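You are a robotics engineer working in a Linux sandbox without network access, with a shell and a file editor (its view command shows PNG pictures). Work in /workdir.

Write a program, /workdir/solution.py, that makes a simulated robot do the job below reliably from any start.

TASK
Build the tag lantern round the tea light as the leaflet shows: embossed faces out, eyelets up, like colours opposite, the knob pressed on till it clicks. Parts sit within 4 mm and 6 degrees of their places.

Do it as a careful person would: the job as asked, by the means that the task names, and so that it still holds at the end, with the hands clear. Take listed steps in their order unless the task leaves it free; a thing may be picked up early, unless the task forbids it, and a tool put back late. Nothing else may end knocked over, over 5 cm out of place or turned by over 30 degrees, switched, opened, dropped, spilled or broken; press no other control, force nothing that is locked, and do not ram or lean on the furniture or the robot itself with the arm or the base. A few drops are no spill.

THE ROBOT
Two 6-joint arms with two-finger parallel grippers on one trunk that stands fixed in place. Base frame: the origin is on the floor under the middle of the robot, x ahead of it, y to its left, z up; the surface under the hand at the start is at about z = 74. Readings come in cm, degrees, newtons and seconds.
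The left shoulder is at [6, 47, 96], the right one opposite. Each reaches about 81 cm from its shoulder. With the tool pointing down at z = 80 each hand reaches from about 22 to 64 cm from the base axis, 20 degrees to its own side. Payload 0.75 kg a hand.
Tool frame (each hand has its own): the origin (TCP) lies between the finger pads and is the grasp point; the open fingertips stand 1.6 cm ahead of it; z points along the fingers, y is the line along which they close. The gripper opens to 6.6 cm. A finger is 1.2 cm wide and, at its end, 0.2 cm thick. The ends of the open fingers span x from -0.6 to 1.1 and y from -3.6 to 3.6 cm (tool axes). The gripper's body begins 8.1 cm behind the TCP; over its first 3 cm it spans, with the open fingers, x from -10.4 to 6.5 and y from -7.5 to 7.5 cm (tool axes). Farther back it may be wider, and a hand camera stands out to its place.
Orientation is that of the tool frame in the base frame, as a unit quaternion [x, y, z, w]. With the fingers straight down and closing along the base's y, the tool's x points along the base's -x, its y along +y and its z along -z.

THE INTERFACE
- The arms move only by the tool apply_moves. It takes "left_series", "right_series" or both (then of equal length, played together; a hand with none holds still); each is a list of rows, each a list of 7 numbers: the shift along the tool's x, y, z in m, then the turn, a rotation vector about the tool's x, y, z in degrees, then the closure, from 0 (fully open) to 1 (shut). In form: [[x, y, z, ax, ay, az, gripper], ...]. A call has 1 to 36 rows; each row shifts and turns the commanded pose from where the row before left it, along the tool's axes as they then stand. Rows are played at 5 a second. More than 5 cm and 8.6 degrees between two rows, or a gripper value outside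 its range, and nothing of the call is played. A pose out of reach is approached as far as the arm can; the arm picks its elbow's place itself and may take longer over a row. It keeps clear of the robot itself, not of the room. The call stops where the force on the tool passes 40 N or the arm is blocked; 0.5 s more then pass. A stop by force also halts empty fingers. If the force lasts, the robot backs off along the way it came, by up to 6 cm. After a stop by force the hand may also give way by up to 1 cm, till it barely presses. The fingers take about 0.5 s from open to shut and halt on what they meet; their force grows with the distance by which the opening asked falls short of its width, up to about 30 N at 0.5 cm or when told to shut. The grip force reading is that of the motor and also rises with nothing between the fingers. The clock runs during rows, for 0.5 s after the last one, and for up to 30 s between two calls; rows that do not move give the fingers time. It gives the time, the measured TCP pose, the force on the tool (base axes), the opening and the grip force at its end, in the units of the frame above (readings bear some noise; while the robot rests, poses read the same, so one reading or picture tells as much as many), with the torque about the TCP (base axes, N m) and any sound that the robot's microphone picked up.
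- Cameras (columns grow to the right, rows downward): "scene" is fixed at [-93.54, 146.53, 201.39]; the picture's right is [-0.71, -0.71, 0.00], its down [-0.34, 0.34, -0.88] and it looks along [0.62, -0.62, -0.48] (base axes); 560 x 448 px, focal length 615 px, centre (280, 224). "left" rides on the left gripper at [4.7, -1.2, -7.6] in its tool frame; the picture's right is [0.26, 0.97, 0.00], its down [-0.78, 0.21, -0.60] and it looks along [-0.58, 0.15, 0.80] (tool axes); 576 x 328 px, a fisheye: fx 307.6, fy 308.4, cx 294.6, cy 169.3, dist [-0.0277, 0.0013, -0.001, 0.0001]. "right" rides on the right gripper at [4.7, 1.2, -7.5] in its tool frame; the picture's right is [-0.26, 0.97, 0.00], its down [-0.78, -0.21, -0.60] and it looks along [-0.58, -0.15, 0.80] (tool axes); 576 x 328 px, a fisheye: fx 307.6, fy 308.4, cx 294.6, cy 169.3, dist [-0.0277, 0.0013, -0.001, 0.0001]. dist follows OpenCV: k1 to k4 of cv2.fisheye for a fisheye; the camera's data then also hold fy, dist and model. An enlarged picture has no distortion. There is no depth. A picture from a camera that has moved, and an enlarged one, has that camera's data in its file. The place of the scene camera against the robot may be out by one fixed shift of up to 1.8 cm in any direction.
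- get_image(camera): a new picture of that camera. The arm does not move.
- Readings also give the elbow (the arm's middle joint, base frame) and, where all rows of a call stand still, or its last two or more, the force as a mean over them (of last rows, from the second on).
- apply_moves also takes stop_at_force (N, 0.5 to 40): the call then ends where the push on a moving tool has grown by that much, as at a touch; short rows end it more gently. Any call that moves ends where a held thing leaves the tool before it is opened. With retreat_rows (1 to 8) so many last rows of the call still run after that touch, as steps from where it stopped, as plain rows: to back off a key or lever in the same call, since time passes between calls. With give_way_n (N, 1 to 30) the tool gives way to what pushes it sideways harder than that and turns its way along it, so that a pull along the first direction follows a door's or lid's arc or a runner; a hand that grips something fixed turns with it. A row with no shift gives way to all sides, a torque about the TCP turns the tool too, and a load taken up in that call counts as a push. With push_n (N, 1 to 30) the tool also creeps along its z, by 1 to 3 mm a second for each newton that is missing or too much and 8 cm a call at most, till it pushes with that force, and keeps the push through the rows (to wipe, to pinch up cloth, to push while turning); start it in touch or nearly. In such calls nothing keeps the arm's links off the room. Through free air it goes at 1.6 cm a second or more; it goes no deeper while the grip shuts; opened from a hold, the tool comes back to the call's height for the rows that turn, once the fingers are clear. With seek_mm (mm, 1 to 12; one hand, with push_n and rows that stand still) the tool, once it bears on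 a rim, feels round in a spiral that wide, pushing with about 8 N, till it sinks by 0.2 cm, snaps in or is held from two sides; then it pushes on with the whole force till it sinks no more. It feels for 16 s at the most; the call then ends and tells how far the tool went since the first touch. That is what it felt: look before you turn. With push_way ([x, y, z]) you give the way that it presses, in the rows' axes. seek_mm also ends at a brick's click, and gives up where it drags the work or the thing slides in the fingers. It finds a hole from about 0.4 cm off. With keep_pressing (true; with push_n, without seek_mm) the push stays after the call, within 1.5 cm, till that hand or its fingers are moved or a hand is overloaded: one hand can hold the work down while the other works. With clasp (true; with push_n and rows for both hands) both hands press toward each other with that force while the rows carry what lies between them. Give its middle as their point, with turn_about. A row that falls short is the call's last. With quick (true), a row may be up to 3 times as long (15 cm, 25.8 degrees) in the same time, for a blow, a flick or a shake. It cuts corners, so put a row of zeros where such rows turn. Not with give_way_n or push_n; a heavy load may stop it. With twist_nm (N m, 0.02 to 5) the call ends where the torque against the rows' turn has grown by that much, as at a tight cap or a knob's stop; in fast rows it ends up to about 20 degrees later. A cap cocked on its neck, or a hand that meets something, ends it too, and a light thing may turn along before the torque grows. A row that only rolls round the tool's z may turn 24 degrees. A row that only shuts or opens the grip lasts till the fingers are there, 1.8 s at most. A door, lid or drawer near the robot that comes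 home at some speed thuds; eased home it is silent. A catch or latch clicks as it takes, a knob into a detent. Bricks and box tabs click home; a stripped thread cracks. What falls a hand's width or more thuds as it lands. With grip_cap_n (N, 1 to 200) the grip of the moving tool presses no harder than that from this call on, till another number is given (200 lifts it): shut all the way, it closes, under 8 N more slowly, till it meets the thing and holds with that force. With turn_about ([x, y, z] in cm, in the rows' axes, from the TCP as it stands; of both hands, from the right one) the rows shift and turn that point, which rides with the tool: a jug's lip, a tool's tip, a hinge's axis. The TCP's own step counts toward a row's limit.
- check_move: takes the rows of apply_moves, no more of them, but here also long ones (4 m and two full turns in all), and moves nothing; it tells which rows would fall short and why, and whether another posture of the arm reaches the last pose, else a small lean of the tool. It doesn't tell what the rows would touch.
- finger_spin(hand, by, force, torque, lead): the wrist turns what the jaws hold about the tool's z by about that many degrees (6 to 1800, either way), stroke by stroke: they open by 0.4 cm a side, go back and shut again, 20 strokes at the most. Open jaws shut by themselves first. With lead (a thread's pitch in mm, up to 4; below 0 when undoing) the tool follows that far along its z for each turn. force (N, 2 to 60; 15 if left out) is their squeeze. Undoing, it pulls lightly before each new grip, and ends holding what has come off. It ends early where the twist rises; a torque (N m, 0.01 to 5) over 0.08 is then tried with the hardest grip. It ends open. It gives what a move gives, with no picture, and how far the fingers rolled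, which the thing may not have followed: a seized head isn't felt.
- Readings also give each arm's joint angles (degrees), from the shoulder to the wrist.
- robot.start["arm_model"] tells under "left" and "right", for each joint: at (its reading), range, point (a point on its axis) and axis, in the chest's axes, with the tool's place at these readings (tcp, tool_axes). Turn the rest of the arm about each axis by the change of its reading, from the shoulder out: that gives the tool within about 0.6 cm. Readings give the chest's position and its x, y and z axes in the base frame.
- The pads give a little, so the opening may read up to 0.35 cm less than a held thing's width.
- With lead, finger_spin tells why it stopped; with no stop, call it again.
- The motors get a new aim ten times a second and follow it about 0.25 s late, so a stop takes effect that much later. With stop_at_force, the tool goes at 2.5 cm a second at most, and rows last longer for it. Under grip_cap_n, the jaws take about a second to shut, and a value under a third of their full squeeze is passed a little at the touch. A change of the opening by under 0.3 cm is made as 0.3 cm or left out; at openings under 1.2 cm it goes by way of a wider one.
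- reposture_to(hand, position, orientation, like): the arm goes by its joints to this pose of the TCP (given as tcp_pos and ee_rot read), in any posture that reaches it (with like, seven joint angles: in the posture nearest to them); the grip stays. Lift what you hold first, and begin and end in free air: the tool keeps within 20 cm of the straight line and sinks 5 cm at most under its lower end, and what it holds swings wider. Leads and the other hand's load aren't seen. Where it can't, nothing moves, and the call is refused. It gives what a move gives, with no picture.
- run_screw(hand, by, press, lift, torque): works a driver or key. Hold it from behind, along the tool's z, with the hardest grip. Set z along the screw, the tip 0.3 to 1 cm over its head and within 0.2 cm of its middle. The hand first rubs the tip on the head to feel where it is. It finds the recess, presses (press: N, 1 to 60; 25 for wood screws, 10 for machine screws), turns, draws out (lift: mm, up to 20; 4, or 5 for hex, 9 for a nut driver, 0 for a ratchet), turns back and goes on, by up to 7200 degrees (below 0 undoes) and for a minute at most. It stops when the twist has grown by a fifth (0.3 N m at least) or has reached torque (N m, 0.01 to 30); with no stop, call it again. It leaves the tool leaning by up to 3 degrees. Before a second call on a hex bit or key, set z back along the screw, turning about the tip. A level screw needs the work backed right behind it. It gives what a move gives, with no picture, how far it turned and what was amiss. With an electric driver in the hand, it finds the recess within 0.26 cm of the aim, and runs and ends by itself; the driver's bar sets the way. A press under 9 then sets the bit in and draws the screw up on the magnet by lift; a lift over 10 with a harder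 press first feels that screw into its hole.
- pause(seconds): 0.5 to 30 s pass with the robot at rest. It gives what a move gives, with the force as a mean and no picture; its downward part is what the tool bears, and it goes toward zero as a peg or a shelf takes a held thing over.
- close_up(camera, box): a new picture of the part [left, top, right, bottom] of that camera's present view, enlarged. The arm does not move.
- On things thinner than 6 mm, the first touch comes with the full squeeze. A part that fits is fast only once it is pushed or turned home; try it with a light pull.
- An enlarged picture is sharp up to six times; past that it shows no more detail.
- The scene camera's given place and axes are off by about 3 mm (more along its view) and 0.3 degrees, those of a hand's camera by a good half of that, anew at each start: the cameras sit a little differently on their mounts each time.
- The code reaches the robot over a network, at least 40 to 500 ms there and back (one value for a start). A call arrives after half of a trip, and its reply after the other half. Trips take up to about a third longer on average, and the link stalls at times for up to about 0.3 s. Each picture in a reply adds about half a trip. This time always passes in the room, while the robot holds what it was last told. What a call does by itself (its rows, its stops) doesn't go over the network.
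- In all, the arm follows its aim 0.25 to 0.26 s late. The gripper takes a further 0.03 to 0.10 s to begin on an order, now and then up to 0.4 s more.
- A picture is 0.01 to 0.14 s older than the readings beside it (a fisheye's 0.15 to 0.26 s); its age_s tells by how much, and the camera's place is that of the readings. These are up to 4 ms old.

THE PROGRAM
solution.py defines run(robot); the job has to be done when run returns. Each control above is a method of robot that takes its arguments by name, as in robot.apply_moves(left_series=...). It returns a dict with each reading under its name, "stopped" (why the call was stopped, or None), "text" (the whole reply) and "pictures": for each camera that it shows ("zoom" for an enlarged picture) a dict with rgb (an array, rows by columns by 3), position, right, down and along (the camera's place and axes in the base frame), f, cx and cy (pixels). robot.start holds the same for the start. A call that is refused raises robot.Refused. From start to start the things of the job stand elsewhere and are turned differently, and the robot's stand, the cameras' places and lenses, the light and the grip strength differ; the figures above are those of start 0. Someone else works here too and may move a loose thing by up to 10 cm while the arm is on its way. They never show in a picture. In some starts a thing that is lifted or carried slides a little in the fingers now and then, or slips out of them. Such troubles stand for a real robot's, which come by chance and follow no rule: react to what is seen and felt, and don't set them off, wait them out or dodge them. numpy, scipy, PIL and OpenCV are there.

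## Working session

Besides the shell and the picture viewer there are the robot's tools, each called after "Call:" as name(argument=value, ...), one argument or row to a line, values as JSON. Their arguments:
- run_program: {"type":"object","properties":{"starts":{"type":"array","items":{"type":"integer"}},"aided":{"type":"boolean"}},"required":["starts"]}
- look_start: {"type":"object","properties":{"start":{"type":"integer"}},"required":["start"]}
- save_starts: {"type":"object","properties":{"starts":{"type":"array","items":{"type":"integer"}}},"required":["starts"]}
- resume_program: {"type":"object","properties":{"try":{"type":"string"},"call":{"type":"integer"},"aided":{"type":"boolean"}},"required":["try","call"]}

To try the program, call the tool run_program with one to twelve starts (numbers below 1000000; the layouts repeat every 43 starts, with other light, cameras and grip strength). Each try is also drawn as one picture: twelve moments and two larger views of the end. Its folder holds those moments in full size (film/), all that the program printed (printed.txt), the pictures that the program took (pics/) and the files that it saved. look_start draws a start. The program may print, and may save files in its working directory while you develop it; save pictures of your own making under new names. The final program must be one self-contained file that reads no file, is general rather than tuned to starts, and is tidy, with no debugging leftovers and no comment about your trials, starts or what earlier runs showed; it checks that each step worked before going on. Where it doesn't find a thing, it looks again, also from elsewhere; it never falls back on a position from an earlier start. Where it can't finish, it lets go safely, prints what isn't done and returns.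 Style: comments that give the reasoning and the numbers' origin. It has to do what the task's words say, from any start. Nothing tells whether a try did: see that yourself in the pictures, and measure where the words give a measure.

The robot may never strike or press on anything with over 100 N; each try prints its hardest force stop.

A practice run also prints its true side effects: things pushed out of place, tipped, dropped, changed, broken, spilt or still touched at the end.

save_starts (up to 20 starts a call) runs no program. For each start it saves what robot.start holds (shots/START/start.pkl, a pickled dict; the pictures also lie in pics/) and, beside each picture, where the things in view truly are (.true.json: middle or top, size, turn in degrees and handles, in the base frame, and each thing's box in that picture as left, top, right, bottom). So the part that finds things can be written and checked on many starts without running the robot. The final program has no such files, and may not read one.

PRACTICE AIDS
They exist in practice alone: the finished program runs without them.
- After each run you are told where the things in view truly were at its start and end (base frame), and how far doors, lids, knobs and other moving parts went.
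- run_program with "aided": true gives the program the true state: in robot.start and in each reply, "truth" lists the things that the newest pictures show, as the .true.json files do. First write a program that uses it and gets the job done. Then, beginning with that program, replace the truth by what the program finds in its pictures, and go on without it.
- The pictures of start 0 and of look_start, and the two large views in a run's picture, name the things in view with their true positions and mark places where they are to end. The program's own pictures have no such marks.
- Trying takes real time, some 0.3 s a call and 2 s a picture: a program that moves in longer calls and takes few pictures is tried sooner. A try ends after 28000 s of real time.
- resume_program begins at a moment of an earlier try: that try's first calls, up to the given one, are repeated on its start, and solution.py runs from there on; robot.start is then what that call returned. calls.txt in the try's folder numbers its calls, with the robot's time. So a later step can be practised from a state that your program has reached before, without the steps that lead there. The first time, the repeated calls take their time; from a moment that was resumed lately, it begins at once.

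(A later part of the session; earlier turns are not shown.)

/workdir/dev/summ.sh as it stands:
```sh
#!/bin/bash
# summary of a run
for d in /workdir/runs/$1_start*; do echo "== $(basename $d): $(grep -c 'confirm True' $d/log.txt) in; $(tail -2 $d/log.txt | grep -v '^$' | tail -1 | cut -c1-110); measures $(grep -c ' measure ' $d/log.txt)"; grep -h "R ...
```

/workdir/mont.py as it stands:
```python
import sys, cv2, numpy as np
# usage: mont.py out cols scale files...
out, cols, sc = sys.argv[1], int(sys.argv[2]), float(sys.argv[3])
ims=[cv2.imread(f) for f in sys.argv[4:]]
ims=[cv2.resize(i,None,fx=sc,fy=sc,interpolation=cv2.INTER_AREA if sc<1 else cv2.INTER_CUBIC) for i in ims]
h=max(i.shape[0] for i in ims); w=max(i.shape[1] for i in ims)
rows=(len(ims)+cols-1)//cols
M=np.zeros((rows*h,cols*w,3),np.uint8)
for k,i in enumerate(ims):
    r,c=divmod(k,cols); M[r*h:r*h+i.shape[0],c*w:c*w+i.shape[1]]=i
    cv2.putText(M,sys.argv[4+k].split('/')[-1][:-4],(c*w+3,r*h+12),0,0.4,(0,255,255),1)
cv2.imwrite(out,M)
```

View /workdir/runs/056_start619/film.png

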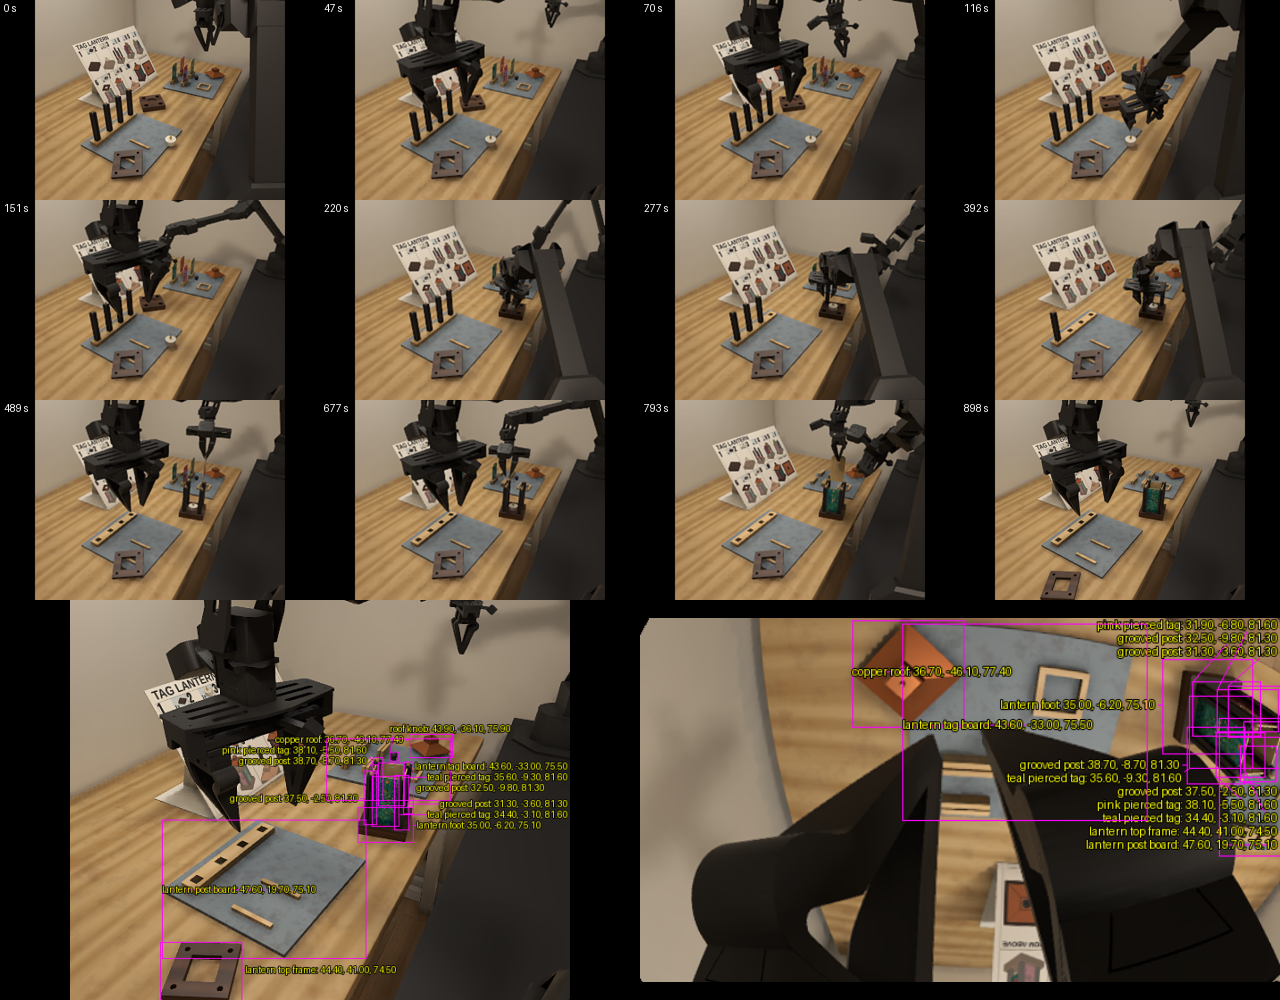

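```bash
cd /workdir; ls runs/056_start619 runs/056_start619/film; ls runs/056_start619/pics | tail -40; tail -75 runs/056_start619/calls.txt | cut -c1-200
```

```text
runs/056_start619:
calls.txt
film
film.png
pics
printed.txt
solution.py

runs/056_start619/film:
00_0s.png
01_47s.png
02_70s.png
03_116s.png
04_151s.png
05_220s.png
06_277s.png
07_392s.png
08_489s.png
09_677s.png
10_793s.png
11_898s.png
560_zoom.json
560_zoom.png
575_zoom.json
575_zoom.png
576_zoom.json
576_zoom.png
577_zoom.json
577_zoom.png
578_zoom.json
578_zoom.png
585_zoom.json
585_zoom.png
586_zoom.json
586_zoom.png
587_zoom.json
587_zoom.png
588_zoom.json
588_zoom.png
592_zoom.json
592_zoom.png
593_zoom.json
593_zoom.png
594_zoom.json
594_zoom.png
595_zoom.json
595_zoom.png
601_zoom.json
601_zoom.png
606_left.json
606_left.png
608_left.json
608_left.png
610_left.json
610_left.png
612_left.json
612_left.png
615_zoom.json
615_zoom.png
617_zoom.json
617_zoom.png
515 788.6 s apply_moves
516 789.6 s apply_moves
517 790.6 s apply_moves
518 791.6 s apply_moves
519 792.6 s apply_moves
520 793.6 s apply_moves
521 794.6 s apply_moves
522 795.6 s apply_moves
523 796.7 s apply_moves
524 797.7 s apply_moves
525 799.3 s apply_moves
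526 799.4 s close_up
527 799.5 s close_up
528 800.0 s close_up
529 800.1 s close_up
530 802.8 s apply_moves
531 804.2 s apply_moves
532 805.6 s apply_moves
533 807.1 s apply_moves
534 808.7 s apply_moves
535 810.3 s apply_moves
536 810.4 s close_up
537 810.5 s close_up
538 811.0 s close_up
539 811.2 s close_up
540 815.2 s apply_moves
541 816.5 s apply_moves
542 818.5 s apply_moves
543 818.6 s close_up
544 818.7 s close_up
545 819.4 s close_up
546 819.5 s close_up
547 826.0 s apply_moves
548 827.2 s apply_moves
549 835.1 s apply_moves
550 836.5 s apply_moves
551 836.6 s close_up
552 837.9 s apply_moves
553 838.9 s apply_moves
554 840.1 s apply_moves
555 846.1 s apply_moves
556 846.2 s get_image
557 849.1 s apply_moves
558 849.2 s get_image
559 851.9 s apply_moves
560 852.0 s get_image
561 855.1 s apply_moves
562 855.2 s get_image
563 856.9 s apply_moves
564 860.0 s apply_moves
565 860.1 s close_up
566 867.1 s apply_moves
567 867.2 s close_up
568 869.1 s apply_moves
569 870.3 s apply_moves
570 871.7 s apply_moves
571 872.7 s apply_moves
572 874.1 s apply_moves
573 875.1 s apply_moves
574 876.4 s apply_moves
575 877.4 s apply_moves
576 878.8 s apply_moves
577 879.8 s apply_moves
578 881.2 s apply_moves
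579 882.2 s apply_moves
580 883.5 s apply_moves
581 884.6 s apply_moves
582 885.9 s apply_moves
583 887.0 s apply_moves
584 888.4 s apply_moves
585 889.4 s apply_moves
586 890.8 s apply_moves
587 891.8 s apply_moves
588 893.1 s apply_moves
589 898.4 s apply_moves
```

```bash
cd /workdir && cp solution.py solution_056.py && cp dev/full.py solution.py && cat src/p50_cell.py
```

```text
# ======================================================================================
# The cell: both arms among the things, free paths, and looking.
# ======================================================================================

def strain(joints):
    """0 for an easy posture; about 1 for a stretched elbow or a straight or twisted wrist."""
    return (ramp(joints[2], 50, 24) ** 2 + ramp(joints[4], 35, 14) ** 2 + ramp(joints[4], 105, 122) ** 2
            + 0.5 * (joints[3] / 90) ** 2 + (joints[5] / 165) ** 4)


class Cell:
    def __init__(self, robot):
        self.link = Link(robot)
        self.left, self.right = Arm(self.link, "left"), Arm(self.link, "right")
        table, stand = ((15, 100), (-75, 75), (60, TABLE_Z)), ((-25, 20), (-65, 65), (60, 86))
        wall = (-25, 100), (-75, -62), (60, 140)
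        self.furniture = [Body(np.eye(4), make_blocks(box)) for box in (table, stand, wall)]
        self.things = []
        self.last_look, self.stale = None, []  # where a hand last looked from, and where that came to nothing

    def other(self, arm):
        return self.right if arm is self.left else self.left

    def obstacles(self, arm, ignore=()):
        """All that this arm must keep clear of, as (shape, pose)."""
        standing = [body for body in self.furniture + self.things if body not in ignore and not (
            body.rides_on(self.left.hand) or body.rides_on(self.right.hand))]
        return [(body.shape, body.world) for body in standing]

    def room(self, mine, obstacles, enough=0.0):
        """The least gap between two sets of (shape, pose); it stops short once under `enough`."""
        least = 6.0
        for shape, T in mine:
            for other, U in obstacles:
                least = min(least, gap_between(shape, T, other, U))
                if least < enough:
                    return least
        return least

    def choose(self, arm, options, obstacles, margin=0.2):
        """The best of several plans, each (cost, [(tool pose, opening), ...], *whatever is to be returned).

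        Strained postures and narrow gaps add to the cost."""
        postures, gaps, ranked = {}, {}, []
        for cost, stations, *rest in options:
            keys = [((np.round(T, 3) + 0.0).tobytes(), opening) for T, opening in stations]
            for key, (T, _) in zip(keys, stations):
                if key not in postures:
                    postures[key] = arm.posture(T)
                if postures[key] is None:
                    break
            else:
                ranked.append((cost + max(strain(postures[key]) for key in keys), keys, stations, rest))
        best, best_cost = None, np.inf
        for cost, keys, stations, rest in sorted(ranked, key=lambda plan: plan[0]):
            if cost >= best_cost:
                break
            for key, (T, opening) in zip(keys, stations):
                if key not in gaps:
                    gaps[key] = self.room([(make_hand(opening), T), arm.bodies(postures[key])[1]], obstacles, margin)
                if gaps[key] < margin:
                    break
            else:
                cost += sum(0.6 * ramp(gaps[key], margin + 1.0, margin) ** 2 for key in keys)
                if cost < best_cost:
                    best, best_cost = rest, cost
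        return best

    def travel(self, arm, T, margin=1.5):
        """Goes to a pose by the joints, over whatever stands between."""
        arm.seen_error = np.eye(4)
        first, last = arm.joints(), arm.posture(T)
        last = None if last is None else arm.solve(T, last)
        if last is None:
            raise Trouble(f"the {arm.side} arm can't reach {np.round(T[:3, 3])}")
        obstacles = self.obstacles(arm) + self.other(arm).bodies()
        ends = [(arm.pose(end)[:3, 3], self.room(arm.bodies(end), obstacles, -9) - 0.15) for end in (first, last)]
        if ends[1][1] < -0.3:
            raise Trouble(f"there is no room for the {arm.side} hand at {np.round(T[:3, 3])}")

        def is_free(a, b):
            path = pace([a, b])
            for joints in path[len(path) // 2:] + path[:len(path) // 2]:
                mine = arm.bodies(joints)
                if is_easy(a) and is_easy(b) and not is_easy(joints):
                    return False
                # Within 5 cm of either end the gap may be as narrow as it is there.
                tcp = mine[0][1][:3, 3]
                need = min(margin, *(gap + 0.3 * max(0, np.linalg.norm(tcp - at) - 5) for at, gap in ends))
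                if self.room(mine, obstacles, need) < need:
                    return False
            return True

        if is_free(first, last):
            return arm.follow(pace([first, last]))
        # Routes grow from both ends until two of them meet: first up, then back along the fingers, then anyhow.
        routes, random = ([[first]], [[last]]), np.random.default_rng(0)
        for attempt in range(240):
            own, others = routes[attempt % 2], routes[1 - attempt % 2]
            stage = attempt // 2
            route = own[-1] if stage < 6 else own[random.integers(len(own))]
            here = arm.pose(route[-1])
            step = -5 * here[:3, 2] if stage % 2 else 6 * UP
            if stage >= 6:
                step, here = step + random.normal(size=3) * 5, here @ pose(R=turn(random.normal(size=3) * 12))
            via = arm.solve(shifted(here, step), route[-1])
            if via is not None and is_easy(via) and is_free(route[-1], via):
                own.append(route + [via])
                for far in others[::-1][:4]:
                    if is_free(via, far[-1]):
                        route = own[-1] + far[::-1]
                        return arm.follow(pace(route[::-1] if attempt % 2 else route))
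        raise Trouble(f"the {arm.side} arm has no free way to {np.round(T[:3, 3])}")

    def draw_clear(self, arm):
        """The robot keeps its arms some 2.5 cm apart, and from there lets them move only away from
        each other. Of the 3 cm moves in 26 directions, the one that leaves the most room is made."""
        others, obstacles = self.other(arm).bodies(), self.obstacles(arm)

        def room_at(T):
            mine = arm.bodies(arm.reach(T))
            return min(self.room(mine, others, -9), self.room(mine, obstacles, -9) + 3)

        ends = [shifted(arm.pose(), 3 * unit(way)) for way in itertools.product((1, 0, -1), repeat=3) if any(way)]
        arm.line(max((T for T in ends if arm.posture(T) is not None), key=room_at, default=arm.pose()), step=3.5)

    def picture(self, arm, points=None, pad=0.6):
        """An enlarged picture of these points and `pad` cm round them, or the camera's whole view."""
        blockers = [arm.hand, self.other(arm).hand] + self.things
        if points is None or not len(points):
            picture = self.link.call("get_image", camera=arm.side)["pictures"][arm.side]
            gain = white_balance(picture["rgb"], arm.gain)
            arm.gain = 0.7 * arm.gain + 0.3 * gain  # exposure changes with the view; enlarged pictures get the mean
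            return View(picture, arm.camera, blockers, gain)
        local = apply(inverse(arm.camera.world), points)
        pixels = project(arm.lens, local)
        pad *= arm.lens["f"] / np.linalg.norm(local, axis=1).min()
        low, high = np.maximum(pixels.min(0) - pad, 0), np.minimum(pixels.max(0) + pad, HAND_PICTURE)
        half = np.minimum(max(48, (high - low).max() / 2), HAND_PICTURE / 2)  # 96 pixels make a sixfold zoom
        middle = np.clip((low + high) / 2, half, HAND_PICTURE - half)
        box = [int(value) for value in (*(middle - half), *(middle + half))]
        picture = self.link.call("close_up", camera=arm.side, box=box)["pictures"]["zoom"]
        return View(picture, arm.camera, blockers, arm.gain)

    def viewpoint(self, arm, points, distance, slant, azimuth=None, extra=(), sight=()):
        """A free pose from which the camera sees the points, from about `distance` cm away,
        `slant` degrees off the vertical and, if given, looking toward one of the `azimuth` directions.

        `extra` lists further obstacles, and `sight` what may hide the points."""
        middle = points.mean(0)
        obstacles = self.obstacles(arm) + self.other(arm).bodies() + list(extra)
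        radial = bearing(middle - arm.shoulder)
        ranked = []
        for toward, lean, roll, up, far in itertools.product(
                range(-75, 76, 15), (0, 15, 30, 45, 60), (0, -45, 45, -90, 90), (15, 3), (1, 1.2, 1.45, 1.75)):
            T = tool((0, 0, 0), radial + toward, lean, roll)
            way = T[:3, :3] @ arm.mount[:3, :3] @ [0, -np.sin(up * RAD), np.cos(up * RAD)]
            cost = ((np.arccos(-way[2]) / RAD - slant) / 15) ** 2 + 3 * (far - 1) + abs(roll) / 300 + 0.2 * (up < 10)
            if azimuth is not None:
                cost += (np.abs(wrap(bearing(way) - np.array(azimuth))).min() / 20) ** 2
            if cost < 6:
                eye = middle - way * distance * far
                T[:3, 3] = eye - T[:3, :3] @ arm.mount[:3, 3]
                joints = arm.posture(T)
                if joints is not None:
                    cost += 3 * any(np.linalg.norm(T[:3, 3] - at) < 6 for at in self.stale)
                    ranked.append((cost + strain(joints), joints, T, eye))
        best, best_cost = None, np.inf
        for cost, joints, T, eye in sorted(ranked, key=lambda option: option[0]):
            if cost >= best_cost:
                break
            mine = arm.bodies(joints)
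            cost += 8 * (1 - in_sight(eye, points, [*sight, *mine]).mean())
            if cost < best_cost and self.room(mine, obstacles, 2.5) >= 2.5:
                best, best_cost = T, cost
        if best is None:
            raise Trouble(f"the {arm.side} hand finds no place to look from")
        self.last_look = best[:3, 3]
        return best


def pace(route):
    """Joint angles along a route, one set for a row; each leg starts and ends gently."""
    path = []
    for a, b in zip(route, route[1:]):
        # About 3 cm or 7 degrees of the tool's motion make the longest step.
        length = np.abs((b - a) / [3, 3, 4, 7, 7, 7]).max()
        count = int(1.4 * length) + 2 if length > 0 else 0
        path += [a + (b - a) * (1 - np.cos(np.pi * k / count)) / 2 for k in range(1, count + 1)]
    return path or [route[-1]]


HAND_PICTURE = np.array([576, 328])
```

Call:
run_program(
  starts=[619,594],
  aided=true,
)

```text
start 619: the program ran to its end; ended at 1143 s after 762 calls; force stops 0; side effects: none; picture: runs/057_start619/film.png
truly, at the start (base frame, cm): lantern foot middle [53.3, -3.3, 75.1], turned -138.0 degrees; battery tea light middle [34.7, 16.4, 76.6], turned -161.0 degrees; grooved post middle [57.0, 28.0, 81.5], turned -94.0 degrees; grooved post middle [56.6, 22.0, 81.5], turned -94.0 degrees; grooved post middle [56.1, 16.0, 81.5], turned -94.0 degrees; grooved post middle [55.7, 10.1, 81.5], turned -94.0 degrees; pink pierced tag middle [47.6, -27.5, 80.2], turned -89.0 degrees; teal pierced tag middle [47.8, -38.5, 80.2], turned -89.0 degrees; pink pierced tag middle [53.8, -38.3, 80.2], turned -89.0 degrees; teal pierced tag middle [53.6, -27.3, 80.2], turned -89.0 degrees; lantern top frame middle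 [41.8, 31.9, 75.8], turned 30.0 degrees; copper roof middle [36.8, -46.1, 77.4], turned 138.0 degrees; roof knob middle [44.1, -36.1, 75.9], turned -70.0 degrees; lantern tag board middle [43.7, -33.0, 75.5], turned -89.0 degrees; lantern post board middle [47.9, 19.7, 75.1], turned -94.0 degrees
truly, at the end (base frame, cm): lantern foot middle [34.0, -7.2, 75.1], turned -170.0 degrees; battery tea light middle [34.1, -7.2, 77.5], turned -154.0 degrees; grooved post middle [30.4, -4.6, 81.3], turned -170.0 degrees; grooved post middle [36.6, -3.6, 81.3], turned -170.0 degrees; grooved post middle [31.4, -10.9, 81.3], turned -170.0 degrees; grooved post middle [37.7, -9.8, 81.3], turned -170.0 degrees; teal pierced tag middle [34.6, -10.4, 81.6], turned 10.0 degrees; pink pierced tag middle [30.9, -7.8, 81.6], turned -80.0 degrees; teal pierced tag middle [33.5, -4.1, 81.6], turned -170.0 degrees; lantern top frame middle [34.0, -7.2, 87.7], turned 100.0 degrees; copper roof middle [34.1, -7.3, 90.0], turned -170.0 degrees; roof knob middle [34.1, -7.3, 92.9], turned -30.0 degrees; lantern tag board middle [43.5, -33.0, 75.5], turned -89.0 degrees; lantern post board middle [47.4, 19.7, 75.1], turned -95.0 degrees

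start 594: the program ran to its end; ended at 1262 s after 788 calls; force stops 0; side effects: none; picture: runs/057_start594/film.png
truly, at the start (base frame, cm): lantern foot middle [53.0, 1.7, 75.1], turned -7.0 degrees; battery tea light middle [48.5, 21.5, 76.6], turned -44.0 degrees; grooved post middle [56.1, 32.9, 81.5], turned -96.0 degrees; grooved post middle [55.5, 27.0, 81.5], turned -96.0 degrees; grooved post middle [54.9, 21.0, 81.5], turned -96.0 degrees; grooved post middle [54.3, 15.0, 81.5], turned -96.0 degrees; pink pierced tag middle [48.0, -20.2, 80.2], turned -91.0 degrees; teal pierced tag middle [47.9, -31.2, 80.2], turned -91.0 degrees; pink pierced tag middle [53.9, -31.3, 80.2], turned -91.0 degrees; teal pierced tag middle [54.0, -20.3, 80.2], turned -91.0 degrees; lantern top frame middle [46.0, 31.7, 76.1], turned -24.0 degrees; copper roof middle [34.7, -15.2, 77.5], turned 159.0 degrees; roof knob middle [48.4, -37.1, 75.9], turned 85.0 degrees; lantern tag board middle [44.0, -25.7, 75.5], turned -91.0 degrees; lantern post board middle [46.7, 24.8, 75.1], turned -96.0 degrees
truly, at the end (base frame, cm): lantern foot middle [34.9, -5.5, 75.1], turned 9.0 degrees; grooved post middle [31.3, -2.8, 81.3], turned -171.0 degrees; grooved post middle [37.5, -1.9, 81.3], turned -171.0 degrees; grooved post middle [32.2, -9.1, 81.3], turned -171.0 degrees; grooved post middle [38.5, -8.1, 81.3], turned -171.0 degrees; teal pierced tag middle [34.4, -2.3, 81.6], turned -171.0 degrees; pink pierced tag middle [31.8, -6.0, 81.6], turned -81.0 degrees; teal pierced tag middle [35.4, -8.6, 81.6], turned 9.0 degrees; lantern top frame middle [34.9, -5.5, 87.7], turned -171.0 degrees; copper roof middle [34.8, -5.6, 90.0], turned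 98.0 degrees; roof knob middle [34.8, -5.6, 92.9], turned 2.0 degrees; lantern tag board middle [43.4, -25.8, 75.5], turned -91.0 degrees; lantern post board middle [46.3, 24.7, 75.1], turned -96.0 degrees
```

```bash
cd /workdir && cp solution_056.py solution.py; dev/summ.sh 057; grep -n "frame\|offsets\|mount" runs/057_start619/log.txt | cut -c1-220; ls runs/057_start619/*.pkl; python mont.py j.png 2 1 runs/056_start619/pics/615_zoom.png runs/056_start619/pics/617_zoom.png
```

```text
== 057_start594: 12 in;  788  853s ALL DONE; measures 40
784:snap 
== 057_start619: 12 in;  762  799s ALL DONE; measures 40
758:snap 
1:   1    1s mount left [  1. 176.] [ 0.11 -0.01  0.  ]
2:   2    1s mount right [  1. 176.] [ 0.13  0.05 -0.01]
9:  22   21s offsets [-1.58 -0.11  0.49  3.    0.13 -0.76] [-0.07  0.17 -0.28  0.91 -0.95  1.22] misfit 0.7 foot at [53.56 -3.04 75.1 ] yaw 42 tilt 0.0 | err [0.26 0.26 0.  ] yaw -0 true tilt 0
12:  49   47s   examine frame 6 [41.5 32. ] share 0.98
13:  51   50s inspect True [  0.91 520.  ] frame at [41.65 32.03 75.7 ] yaw 30 tilt 12.1 | err [-0.15  0.13 -0.1 ] yaw -0 true tilt 12
219: 538  559s plan left frame pick lean 26 toward -71 x [-0.49  0.76 -0.43] seat lean 15 toward 10 x [-0.95 -0.17 -0.26] [34.25 -7.02 87.2 ] tilt 0 q [  9.  27. 118.  46.  32. -92.] [ 68.  49.  46. -18.  81.  79.]
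220: 546  567s   at grip [  0.9 379. ] frame at [41.34 32.1  75.68] yaw 29 tilt 11.8 | err [-0.06  0.2  -0.12] yaw -0 true tilt 12
222: 547  567s took [  0.4 374. ] open 2.2 F [-4.0, 1.2, 2.0] frame at [41.42 31.95 75.63] yaw 29 tilt 12.0 | err [ 0.02  0.05 -0.17] yaw 1 true tilt 12
233: 589  609s confirm True [ 0.02 -0.03  0.17] [0.1 0.1 0.4] [  0.9 876. ] frame at [34.47 -6.99 87.87] yaw 100 tilt 0.1 | err [0.47 0.31 0.17] yaw 0 true tilt 0
runs/057_start619/cp_02.pkl
runs/057_start619/cp_03.pkl
runs/057_start619/cp_04.pkl
runs/057_start619/cp_05.pkl
runs/057_start619/cp_06.pkl
runs/057_start619/cp_07.pkl
runs/057_start619/cp_08.pkl
runs/057_start619/cp_09.pkl
runs/057_start619/cp_10.pkl
runs/057_start619/cp_11.pkl
runs/057_start619/cp_12.pkl
runs/057_start619/cp_13.pkl
```

View /workdir/j.png

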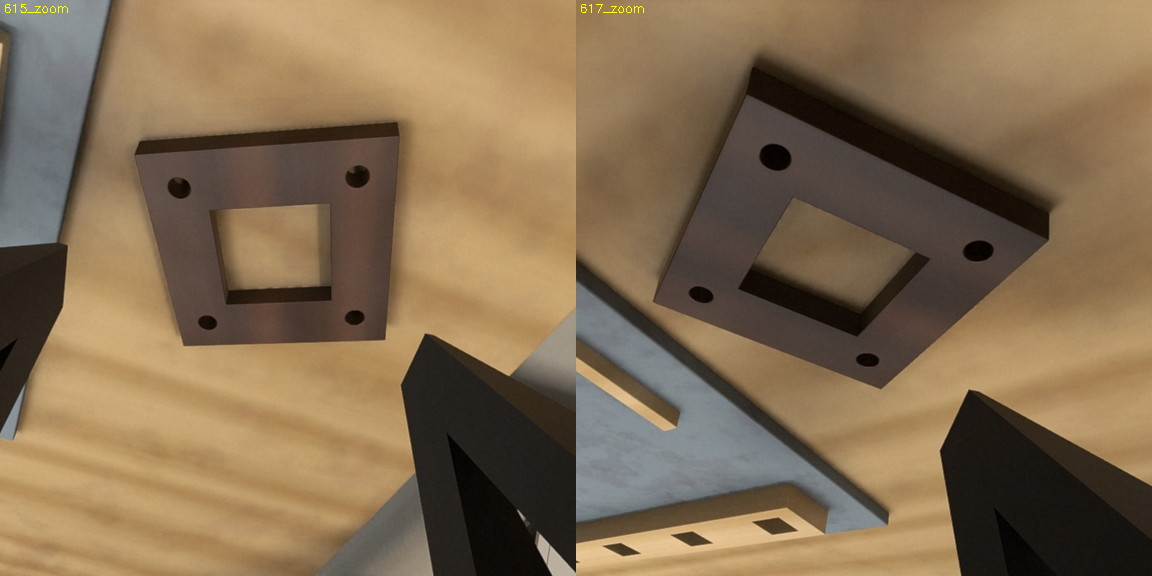

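```bash
cd /workdir && cat src/p40_arm.py
```

```text
# ======================================================================================
# The arms.
# ======================================================================================

class Kinematics:
    """The six real joints of robot.start["arm_model"] (its third one is a dummy)."""

    JOINTS = [0, 1, 3, 4, 5, 6]

    def __init__(self, model, chest):
        self.home = np.array(model["at"])[self.JOINTS]
        self.limits = np.array(model["range"])[self.JOINTS]
        self.points = apply(chest, np.array(model["point"])[self.JOINTS])
        self.axes = unit(np.array(model["axis"])[self.JOINTS]) @ chest[:3, :3].T
        self.tool = chest @ rigid(model["tcp"], model["tool_axes"])

    def chain(self, joints):
        """The tool's pose, and a point on each joint's axis with that axis."""
        R, shift = np.eye(3), np.zeros(3)
        points, axes = np.empty((6, 3)), np.empty((6, 3))
        for i, angle in enumerate(joints - self.home):
            points[i], axes[i] = R @ self.points[i] + shift, R @ self.axes[i]
            R = R @ turn(self.axes[i] * angle)
            shift = points[i] - R @ self.points[i]
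        return pose(shift, R) @ self.tool, points, axes

    def forward(self, joints):
        return self.chain(joints)[0]

    def posture(self, T):
        """Rough joint angles for a pose, elbow up and wrist bent down; None if out of reach.

        By the arm model both links are 30.3 cm long, the upper one is set off by 11.3
        degrees, and the TCP lies 20 cm beyond the wrist."""
        wrist = T[:3, 3] - 20 * T[:3, 2] - self.points[1]
        far = np.linalg.norm(wrist)
        if far > 60.5:
            return None
        bend, slope = np.arccos(far / 60.6) / RAD, np.arccos(wrist[2] / far) / RAD
        R = turn([0, -slope - bend, 0]) @ turn([0, 0, -bearing(wrist)]) @ T[:3, :3]
        mirror = np.sign(self.axes[0, 2])  # the left arm counts its rolling joints the other way
        return np.array([mirror * bearing(wrist), slope - bend - 11.3, 2 * bend + 11.3,
                         mirror * bearing(R[:, 2]), tilt_of(R), mirror * bearing([-R[2, 0], R[2, 1]])])

    def solve(self, T, joints):
        """Joint angles for a pose, by damped Newton steps from `joints`; None if out of reach."""
        for _ in range(30):
            now, points, axes = self.chain(joints)
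            miss = np.r_[T[:3, 3] - now[:3, 3], cv2.Rodrigues(T[:3, :3] @ now[:3, :3].T)[0].ravel() / RAD]
            if np.abs(miss).max() < 2e-3:
                return joints
            J = np.vstack([RAD * np.cross(axes, now[:3, 3] - points).T, axes.T])
            step = J.T @ np.linalg.solve(J @ J.T + 1e-5 * np.eye(6), miss)
            joints = joints + step * min(1.0, 25 / np.abs(step).max())
        return None


def is_easy(joints):
    """Inside the joints' ranges, clear of a straight elbow or wrist, where the arm stalls or swings
    round, and with the elbow at most 8 cm farther out than the shoulder: a wall stands beside the table."""
    outward = -30 * np.sin(joints[0] * RAD) * np.sin(joints[1] * RAD)
    inside = (joints > [-170, -100, 24, -125, 14, -168]) & (joints < [170, 67, 165, 125, 122, 168])
    return outward < 8 and inside.all()


# How far a hand may truly be from its readings: at first, and once the offsets are known.
RAW_DOUBT = (1.2, 1.2, 0.8, 3.5, 3.5, 3.0)
HAND_DOUBT = (0.25, 0.25, 0.25, 0.5, 0.5, 0.7)
SOFTNESS = np.array([1, 1, 1, 3, 3, 3])  # of the joints, against each other: the wrist has the smaller motors


class Link:
    """The robot, its latest readings, and whether it has heard something click home."""

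    def __init__(self, robot):
        self.robot, self.readings, self.clicked = robot, robot.start, False

    def call(self, control, **arguments):
        try:
            reply = getattr(self.robot, control)(**arguments)
        except self.robot.Refused as refusal:
            raise Trouble(f"{control} was refused: {refusal}") from refusal
        if "time_s" in reply:
            self.readings = reply
        if "out of reach" in reply["text"]:  # such a call isn't stopped, but it ends somewhere else
            reply["stopped"] = reply["stopped"] or "it would have met the other arm or a joint's limit"
        self.clicked |= any(line.startswith("heard") and ("snap" in line or "click" in line)
                            for line in reply["text"].splitlines())
        return reply


class Arm:
    """One arm, with what has been learnt about its errors.

    Three poses are kept apart: the commanded one, the one that the motors read (which
    trails the command by the joints' friction) and the true one (the readings plus fixed
    joint offsets, plus what the latest picture showed beyond them)."""

    def __init__(self, link, side):
        start = link.robot.start
        self.link, self.side = link, side
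        chest = rigid(start["chest position"], start["chest axes"])
        self.kinematics = Kinematics(start["arm_model"][side], chest)
        self.shoulder = self.kinematics.points[1]
        self.command = self.read_pose()
        self.closure = 0.0
        self.offsets = np.zeros(6)
        self.seen_error = np.eye(4)
        self.doubt = RAW_DOUBT
        # Per joint, command minus reading = sag + direction * friction; both are learnt.
        self.lag = np.c_[np.zeros(6), [0.35, 0.65, 0.2, 0.2, 0.1, 0.2]]
        self.lag_doubt = np.array([np.diag([0.2, 0.12]) ** 2] * 6)
        picture = start["pictures"][side]
        self.lens = {key: value for key, value in picture.items() if key != "rgb"}
        self.gain = white_balance(picture["rgb"], np.ones(3))
        eye = rigid(picture["position"], [picture[axis] for axis in ("right", "down", "along")])
        self.mount = inverse(self.command) @ eye
        # What is held rides on the pads; it can slide on them and pivot about the closing line.
        self.pads = Body(np.eye(4), doubt=(0.2, 0.12, 0.2, 0.8, 2.0, 1.0))
        self.held = None
        self.refresh()

    def refresh(self):
        """New bodies for the hand and its camera; earlier pictures keep theirs."""
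        self.hand = Body(self.pose(), make_hand(round(self.reading("opening"), 1)), doubt=self.doubt, name=self.side)
        self.camera = Body(self.mount, parent=self.hand)
        self.pads.parent = self.hand

    def hold(self, part, grip):
        """The fingers have shut on a part; `grip` is the tool's pose in the part's frame."""
        self.pads.T = np.eye(4)
        part.T, part.parent, self.held = inverse(grip), self.pads, part

    def release(self):
        """What was held is held no longer; returns it."""
        part, self.held = self.held, None
        if part:
            part.attach(None)
        return part

    def carrying(self, T):
        """The tool's pose that brings the held part to pose T."""
        return T @ inverse(self.pads.T @ self.held.T)

    def reading(self, name):
        return self.link.readings[f"{self.side}_{name}"]

    def read_pose(self):
        return pose(self.reading("tcp_pos"), Rotation.from_quat(self.reading("ee_rot")).as_matrix())

    def joints(self):
        """The motors' angles; the pose reading gives them more finely than their own readings."""
        rough = np.array(self.reading("joint angles"))[Kinematics.JOINTS]
        fine = self.kinematics.solve(self.read_pose(), rough)
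        return rough if fine is None or np.abs(fine - rough).max() > 3 else fine

    def pose(self, joints=None):
        return self.seen_error @ self.kinematics.forward((self.joints() if joints is None else joints) + self.offsets)

    def posture(self, T):
        """Rough motor angles for a true pose, or None where the arm would move badly."""
        joints = self.kinematics.posture(T)
        return joints - self.offsets if joints is not None and is_easy(joints - self.offsets) else None

    def bodies(self, joints=None, opening=None):
        """The hand, the forearm and what is held, as (shape, pose), here or at other joint angles."""
        T, points, axes = self.kinematics.chain((self.joints() if joints is None else joints) + self.offsets)
        T = self.seen_error @ T
        forearm = pose(points[2], np.c_[np.cross(axes[2], axes[3]), axes[2], axes[3]])
        hand = self.hand.shape if opening is None else make_hand(opening)
        held = [(self.held.shape, T @ self.pads.T @ self.held.T)] if self.held else []
        return [(hand, T), (FOREARM, forearm)] + held

    def correct(self, T):
        """A picture has shown that the tool is truly at T."""
        error = T @ inverse(self.pose()) @ self.seen_error
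        self.seen_error = rigid(error[:3, 3], error[:3, :3].T)  # else rounding would treble each time

    def solve(self, T, near=None):
        near = self.joints() if near is None else near
        joints = self.kinematics.solve(inverse(self.seen_error) @ T, near + self.offsets)
        return None if joints is None else joints - self.offsets

    def reach(self, T, near=None):
        joints = self.solve(T, near)
        if joints is None:
            raise Trouble(f"the {self.side} arm can't reach {np.round(T[:3, 3])}")
        return joints

    def rows_through(self, path):
        """Rows that lead the command through these joint angles, one row for each."""
        rows = []
        for joints in path:
            T = self.kinematics.forward(joints)
            step = inverse(self.command) @ T
            parts = int(max(np.linalg.norm(step[:3, 3]) / 4.9, np.linalg.norm(turn_of(step)) / 8.5)) + 1
            spin = turn_of(step) / parts
            for k in range(parts):
                rows.append([*(turn(-k * spin) @ step[:3, 3] / parts / 100), *spin, self.closure])
            self.command = T
        return rows

    def play(self, rows):
        for first in range(0, len(rows), 36):
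            series = [[float(value) for value in row] for row in rows[first:first + 36]]
            reply = self.link.call("apply_moves", **{f"{self.side}_series": series})
            if reply["stopped"]:
                self.lose_command()
                break
        self.refresh()
        if self.held and "left the tool" in (reply["stopped"] or ""):
            raise Slipped(self.release())
        return reply

    def lose_command(self):
        """After a stop the command lies somewhere near the reading."""
        self.command = self.read_pose()
        self.lag[:, 0] = 0
        self.lag_doubt[:, 0, 0] += 0.5 ** 2

    def follow(self, path, free=True):
        """Moves through joint angles, each joint's command leading by its friction. An arm that is
        held up goes back the way it came.

        `free` says that nothing is touched, so the lag at the end tells of the joints alone."""
        first = self.joints()
        before, way, aims = first, np.zeros(6), []
        for joints in path:
            # Under 0.06 degrees (0.5 mm) a joint is better left resting in its dead band.
            step = joints - before
            way = np.where(np.abs(step) > 0.06, np.sign(step), way)
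            before = np.where(np.abs(step) > 0.06, joints, before)
            aims.append(joints + self.lag[:, 0] + 0.9 * way * self.lag[:, 1])
        stopped = self.play(self.rows_through(aims + aims[-1:]))["stopped"]
        miss = difference(self.pose(), self.pose(path[-1]))
        if stopped or (free and (np.linalg.norm(miss[:3]) > 2.5 or np.linalg.norm(miss[3:]) > 6)):
            route = np.array([first, *path])
            back = route[np.linalg.norm(route - self.joints(), axis=1).argmin()::-1]
            self.play(self.rows_through(back + self.lag[:, 0]))
            self.lose_command()
            raise Trouble(f"the {self.side} arm was held up on its way ({stopped or 'something is in it'})")
        if free:
            self.learn_lag(aims[-1], way, first)

    def learn_lag(self, aim, way, first):
        """One Kalman step for each joint that has moved the way it was led."""
        now = self.joints()
        travelled = np.abs(now - first).sum()
        for i, noise in enumerate((0.06, 0.08, 0.08, 0.4, 0.2, 0.4)):
            P = self.lag_doubt[i] + np.diag([1e-3, 1e-4]) * (0.2 + travelled / 5)
            if way[i]:
                h = np.array([1.0, way[i]])
                gain = P @ h / (h @ P @ h + noise ** 2)
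                self.lag[i] += gain * (aim[i] - now[i] - h @ self.lag[i])
                self.lag[i, 1] = np.clip(self.lag[i, 1], 0, 1.2)
                P = P - np.outer(gain, h @ P)
            self.lag_doubt[i] = P

    def line(self, *poses, step=2.0, free=True):
        """Moves the true tool along straight lines, `step` cm (or thrice as many degrees) a row."""
        path, joints, here = [], self.joints(), self.pose()
        for T in poses:
            way = difference(T, here)
            count = int(max(np.linalg.norm(way[:3]) / step, np.linalg.norm(way[3:]) / (3 * step))) + 1
            for part in np.arange(1, count + 1) / count:
                joints = self.reach(between(here, T, part), joints)
                path.append(joints)
            here = T
        self.follow(path, free)

    def settle(self, T, within=0.04, tries=8, point=(0, 0, 0)):
        """Repeats a short move until that point of the tool is `within` so many cm of its aim."""
        for _ in range(tries):
            if np.abs(apply(self.pose(), point) - apply(T, point)).max() < within:
                break
            self.line(T)

    def creep(self, *poses):
        """Goes through poses that lie in one direction, a short move for each. Every move makes up for
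        most of what the joints fell short in the last, which keeps the tool within 1.5 mm of its line."""
        for T in poses:
            self.line(T, step=0.4, free=False)
            self.lag[:, 0] += 0.6 * (self.reach(T) - self.joints())

    def dipped(self, joints, point, z):
        """These joint angles with the shoulder alone turned until a point of the tool is at height z."""
        for _ in range(3):
            T, points, axes = self.kinematics.chain(joints + self.offsets)
            at = apply(self.seen_error @ T, point)
            joints = joints + np.eye(6)[1] * (z - at[2]) / (RAD * np.cross(axes[1], at - points[1])[2])
        return joints

    def bear_down(self, joints, depth):
        """Commands the tool `depth` cm below where it is held up at these joint angles. Each joint is
        wound up in proportion to its lever, so the push is straight down though the arm is springy."""
        T, points, axes = self.kinematics.chain(joints + self.offsets)
        levers = RAD * np.cross(axes, T[:3, 3] - points)[:, 2]
        wind = -levers * SOFTNESS
        aim = joints + self.lag[:, 0] + wind * depth / -(wind @ levers)
        return self.play(self.rows_through([aim, aim]))

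    def grip(self, opening):
        """Opens or shuts the fingers to that many cm, and tells what they then read."""
        self.closure = float(np.clip(1 - opening / 6.55, 0, 1))
        self.play([[0] * 6 + [self.closure]] * 2)
        return self.reading("opening")


class Trouble(Exception):
    """A step can't be done."""


class Lost(Trouble):
    """A part isn't where it was thought to be."""

    def __init__(self, part, why="isn't where it should be"):
        super().__init__(f"the {part.name} {why}")
        self.part = part


class Slipped(Lost):
    def __init__(self, part):
        super().__init__(part, "has slipped out of the fingers")
```

```bash
cd /workdir && grep -n "pause" runs/056_start594/calls.txt; tail -95 runs/056_start594/calls.txt | awk '{printf "%s:%s ",$1,substr($4,1,5)}'; echo; ls runs/057_start594/*.pkl | tr '\n' ' '; grep -n "roof" runs/057_start594/log.txt | cut -c1-200 | head -20; grep -n "TABLE_Z\|BOARD_Z" src/p20_shapes.py src/p10_geometry.py; ls dev
```

```text
588:588 969.9 s pause
603:apply 604:close 605:apply 606:apply 607:close 608:apply 609:apply 610:close 611:apply 612:apply 613:get_i 614:apply 615:get_i 616:apply 617:get_i 618:apply 619:get_i 620:apply 621:apply 622:close 623:apply 624:apply 625:close 626:apply 627:apply 628:close 629:apply 630:apply 631:get_i 632:apply 633:get_i 634:apply 635:get_i 636:apply 637:get_i 638:apply 639:apply 640:close 641:apply 642:apply 643:get_i 644:apply 645:get_i 646:apply 647:get_i 648:apply 649:get_i 650:apply 651:apply 652:close 653:apply 654:apply 655:close 656:apply 657:apply 658:close 659:apply 660:apply 661:get_i 662:apply 663:get_i 664:apply 665:get_i 666:apply 667:get_i 668:apply 669:apply 670:close 671:apply 672:apply 673:close 674:apply 675:close 676:apply 677:apply 678:apply 679:apply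 680:apply 681:apply 682:apply 683:apply 684:apply 685:apply 686:apply 687:apply 688:apply 689:apply 690:apply 691:apply 692:apply 693:apply 694:apply 695:apply 696:apply 697:apply 
runs/057_start594/cp_02.pkl runs/057_start594/cp_03.pkl runs/057_start594/cp_04.pkl runs/057_start594/cp_05.pkl runs/057_start594/cp_06.pkl runs/057_start594/cp_07.pkl runs/057_start594/cp_08.pkl runs/057_start594/cp_09.pkl runs/057_start594/cp_10.pkl runs/057_start594/cp_11.pkl runs/057_start594/cp_12.pkl runs/057_start594/cp_13.pkl 16:  59   61s   examine roof 6 [ 35. -15.] share 0.88
17:  61   64s inspect True [  0.9 520. ] roof at [ 35.12 -14.83  77.33] yaw -20 tilt 2.1 | err [ 0.42  0.37 -0.17] yaw 1 true tilt 2
22:  75   81s plan right roof pick lean 2 toward -89 x [-0.35 -0.94  0.03] seat lean 0 toward 0 x [-1.  0.  0.] [ 47.81 -47.    75.  ] tilt 0 q [ 49.  31.  97.  -2.  55. -23.] [ -0.  29. 103.  -1.  50
23:  82   87s   at grip [  0.9 520. ] roof at [ 35.15 -14.8   77.32] yaw -20 tilt 2.0 | err [ 0.45  0.4  -0.18] yaw 1 true tilt 2
25:  84   88s took [  0.14 520.  ] open 2.9 F [-0.2, 1.0, 3.0] roof at [ 35.22 -14.78  77.34] yaw -20 tilt 1.9 | err [ 0.42  0.42 -0.16] yaw 1 true tilt 2
28:  90   96s set down roof at [ 47.8  -46.78  76.33] yaw -90 tilt 0.6 | err [ 0.7   0.32 -0.27] yaw 1 true tilt 1 F [-4.4, 0.2, 1.8]
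273: 671  712s plan right roof pick lean 0 toward 0 x [-1.    0.01  0.  ] seat lean 0 toward 76 x [-0.99 -0.17 -0.  ] [35.34 -5.46 88.2 ] tilt 0 q [  0.  29. 103.  -1.  50.  -2.] [54. 33. 67. -1. 81. 
274: 678  720s   at grip [  0.85 520.  ] roof at [ 47.78 -46.76  76.5 ] yaw -90 tilt 0.2 | err [ 0.68  0.24 -0.1 ] yaw 1 true tilt 0
276: 683  722s took [  0.15 520.  ] open 2.9 F [-1.0, 0.2, 0.6] roof at [ 47.71 -46.83  76.48] yaw -90 tilt 0.2 | err [ 0.71  0.27 -0.12] yaw 1 true tilt 0
285: 709  762s confirm True [ 0.04 -0.02  0.  ] [-0.1 -0.  -1. ] [   0.7 1040. ] roof at [35.05 -5.47 89.79] yaw -82 tilt 0.1 | err [ 0.25  0.13 -0.21] yaw 0 true tilt 0
src/p20_shapes.py:100:TABLE_Z = 74.0
src/p20_shapes.py:101:BOARD_Z = TABLE_Z + 0.8
src/p20_shapes.py:239:SLAB = (-13, 13), (-13, 13), (TABLE_Z - BOARD_Z, 0)
__pycache__
a1.py
a2.py
a3.py
a4.py
a5.py
a6.py
a7.py
b1.py
b2.py
b3.py
b4.py
b5.py
b6.py
dev.py
dims.py
e1.py
e2.py
ed.py
exp.py
f2.py
f3.py
f4.py
f5.py
feas.py
fingerP.npy
fit0.py
full.py
lib0.py
lib1.py
load.py
lu.py
m1.py
m2.py
m3.py
m4.py
make.sh
meas.py
o2.py
over.py
ps.py
replay.py
splay.py
summ.sh
surv.py
t1.py
t10.py
t11.py
t12.py
t2.py
t3.py
t4.py
t5.py
t6.py
t7.py
t8.py
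t9.py
thr.py
truths.py
tumble.py
wb.py
wb2.py
wb3.py
wb4.py
```

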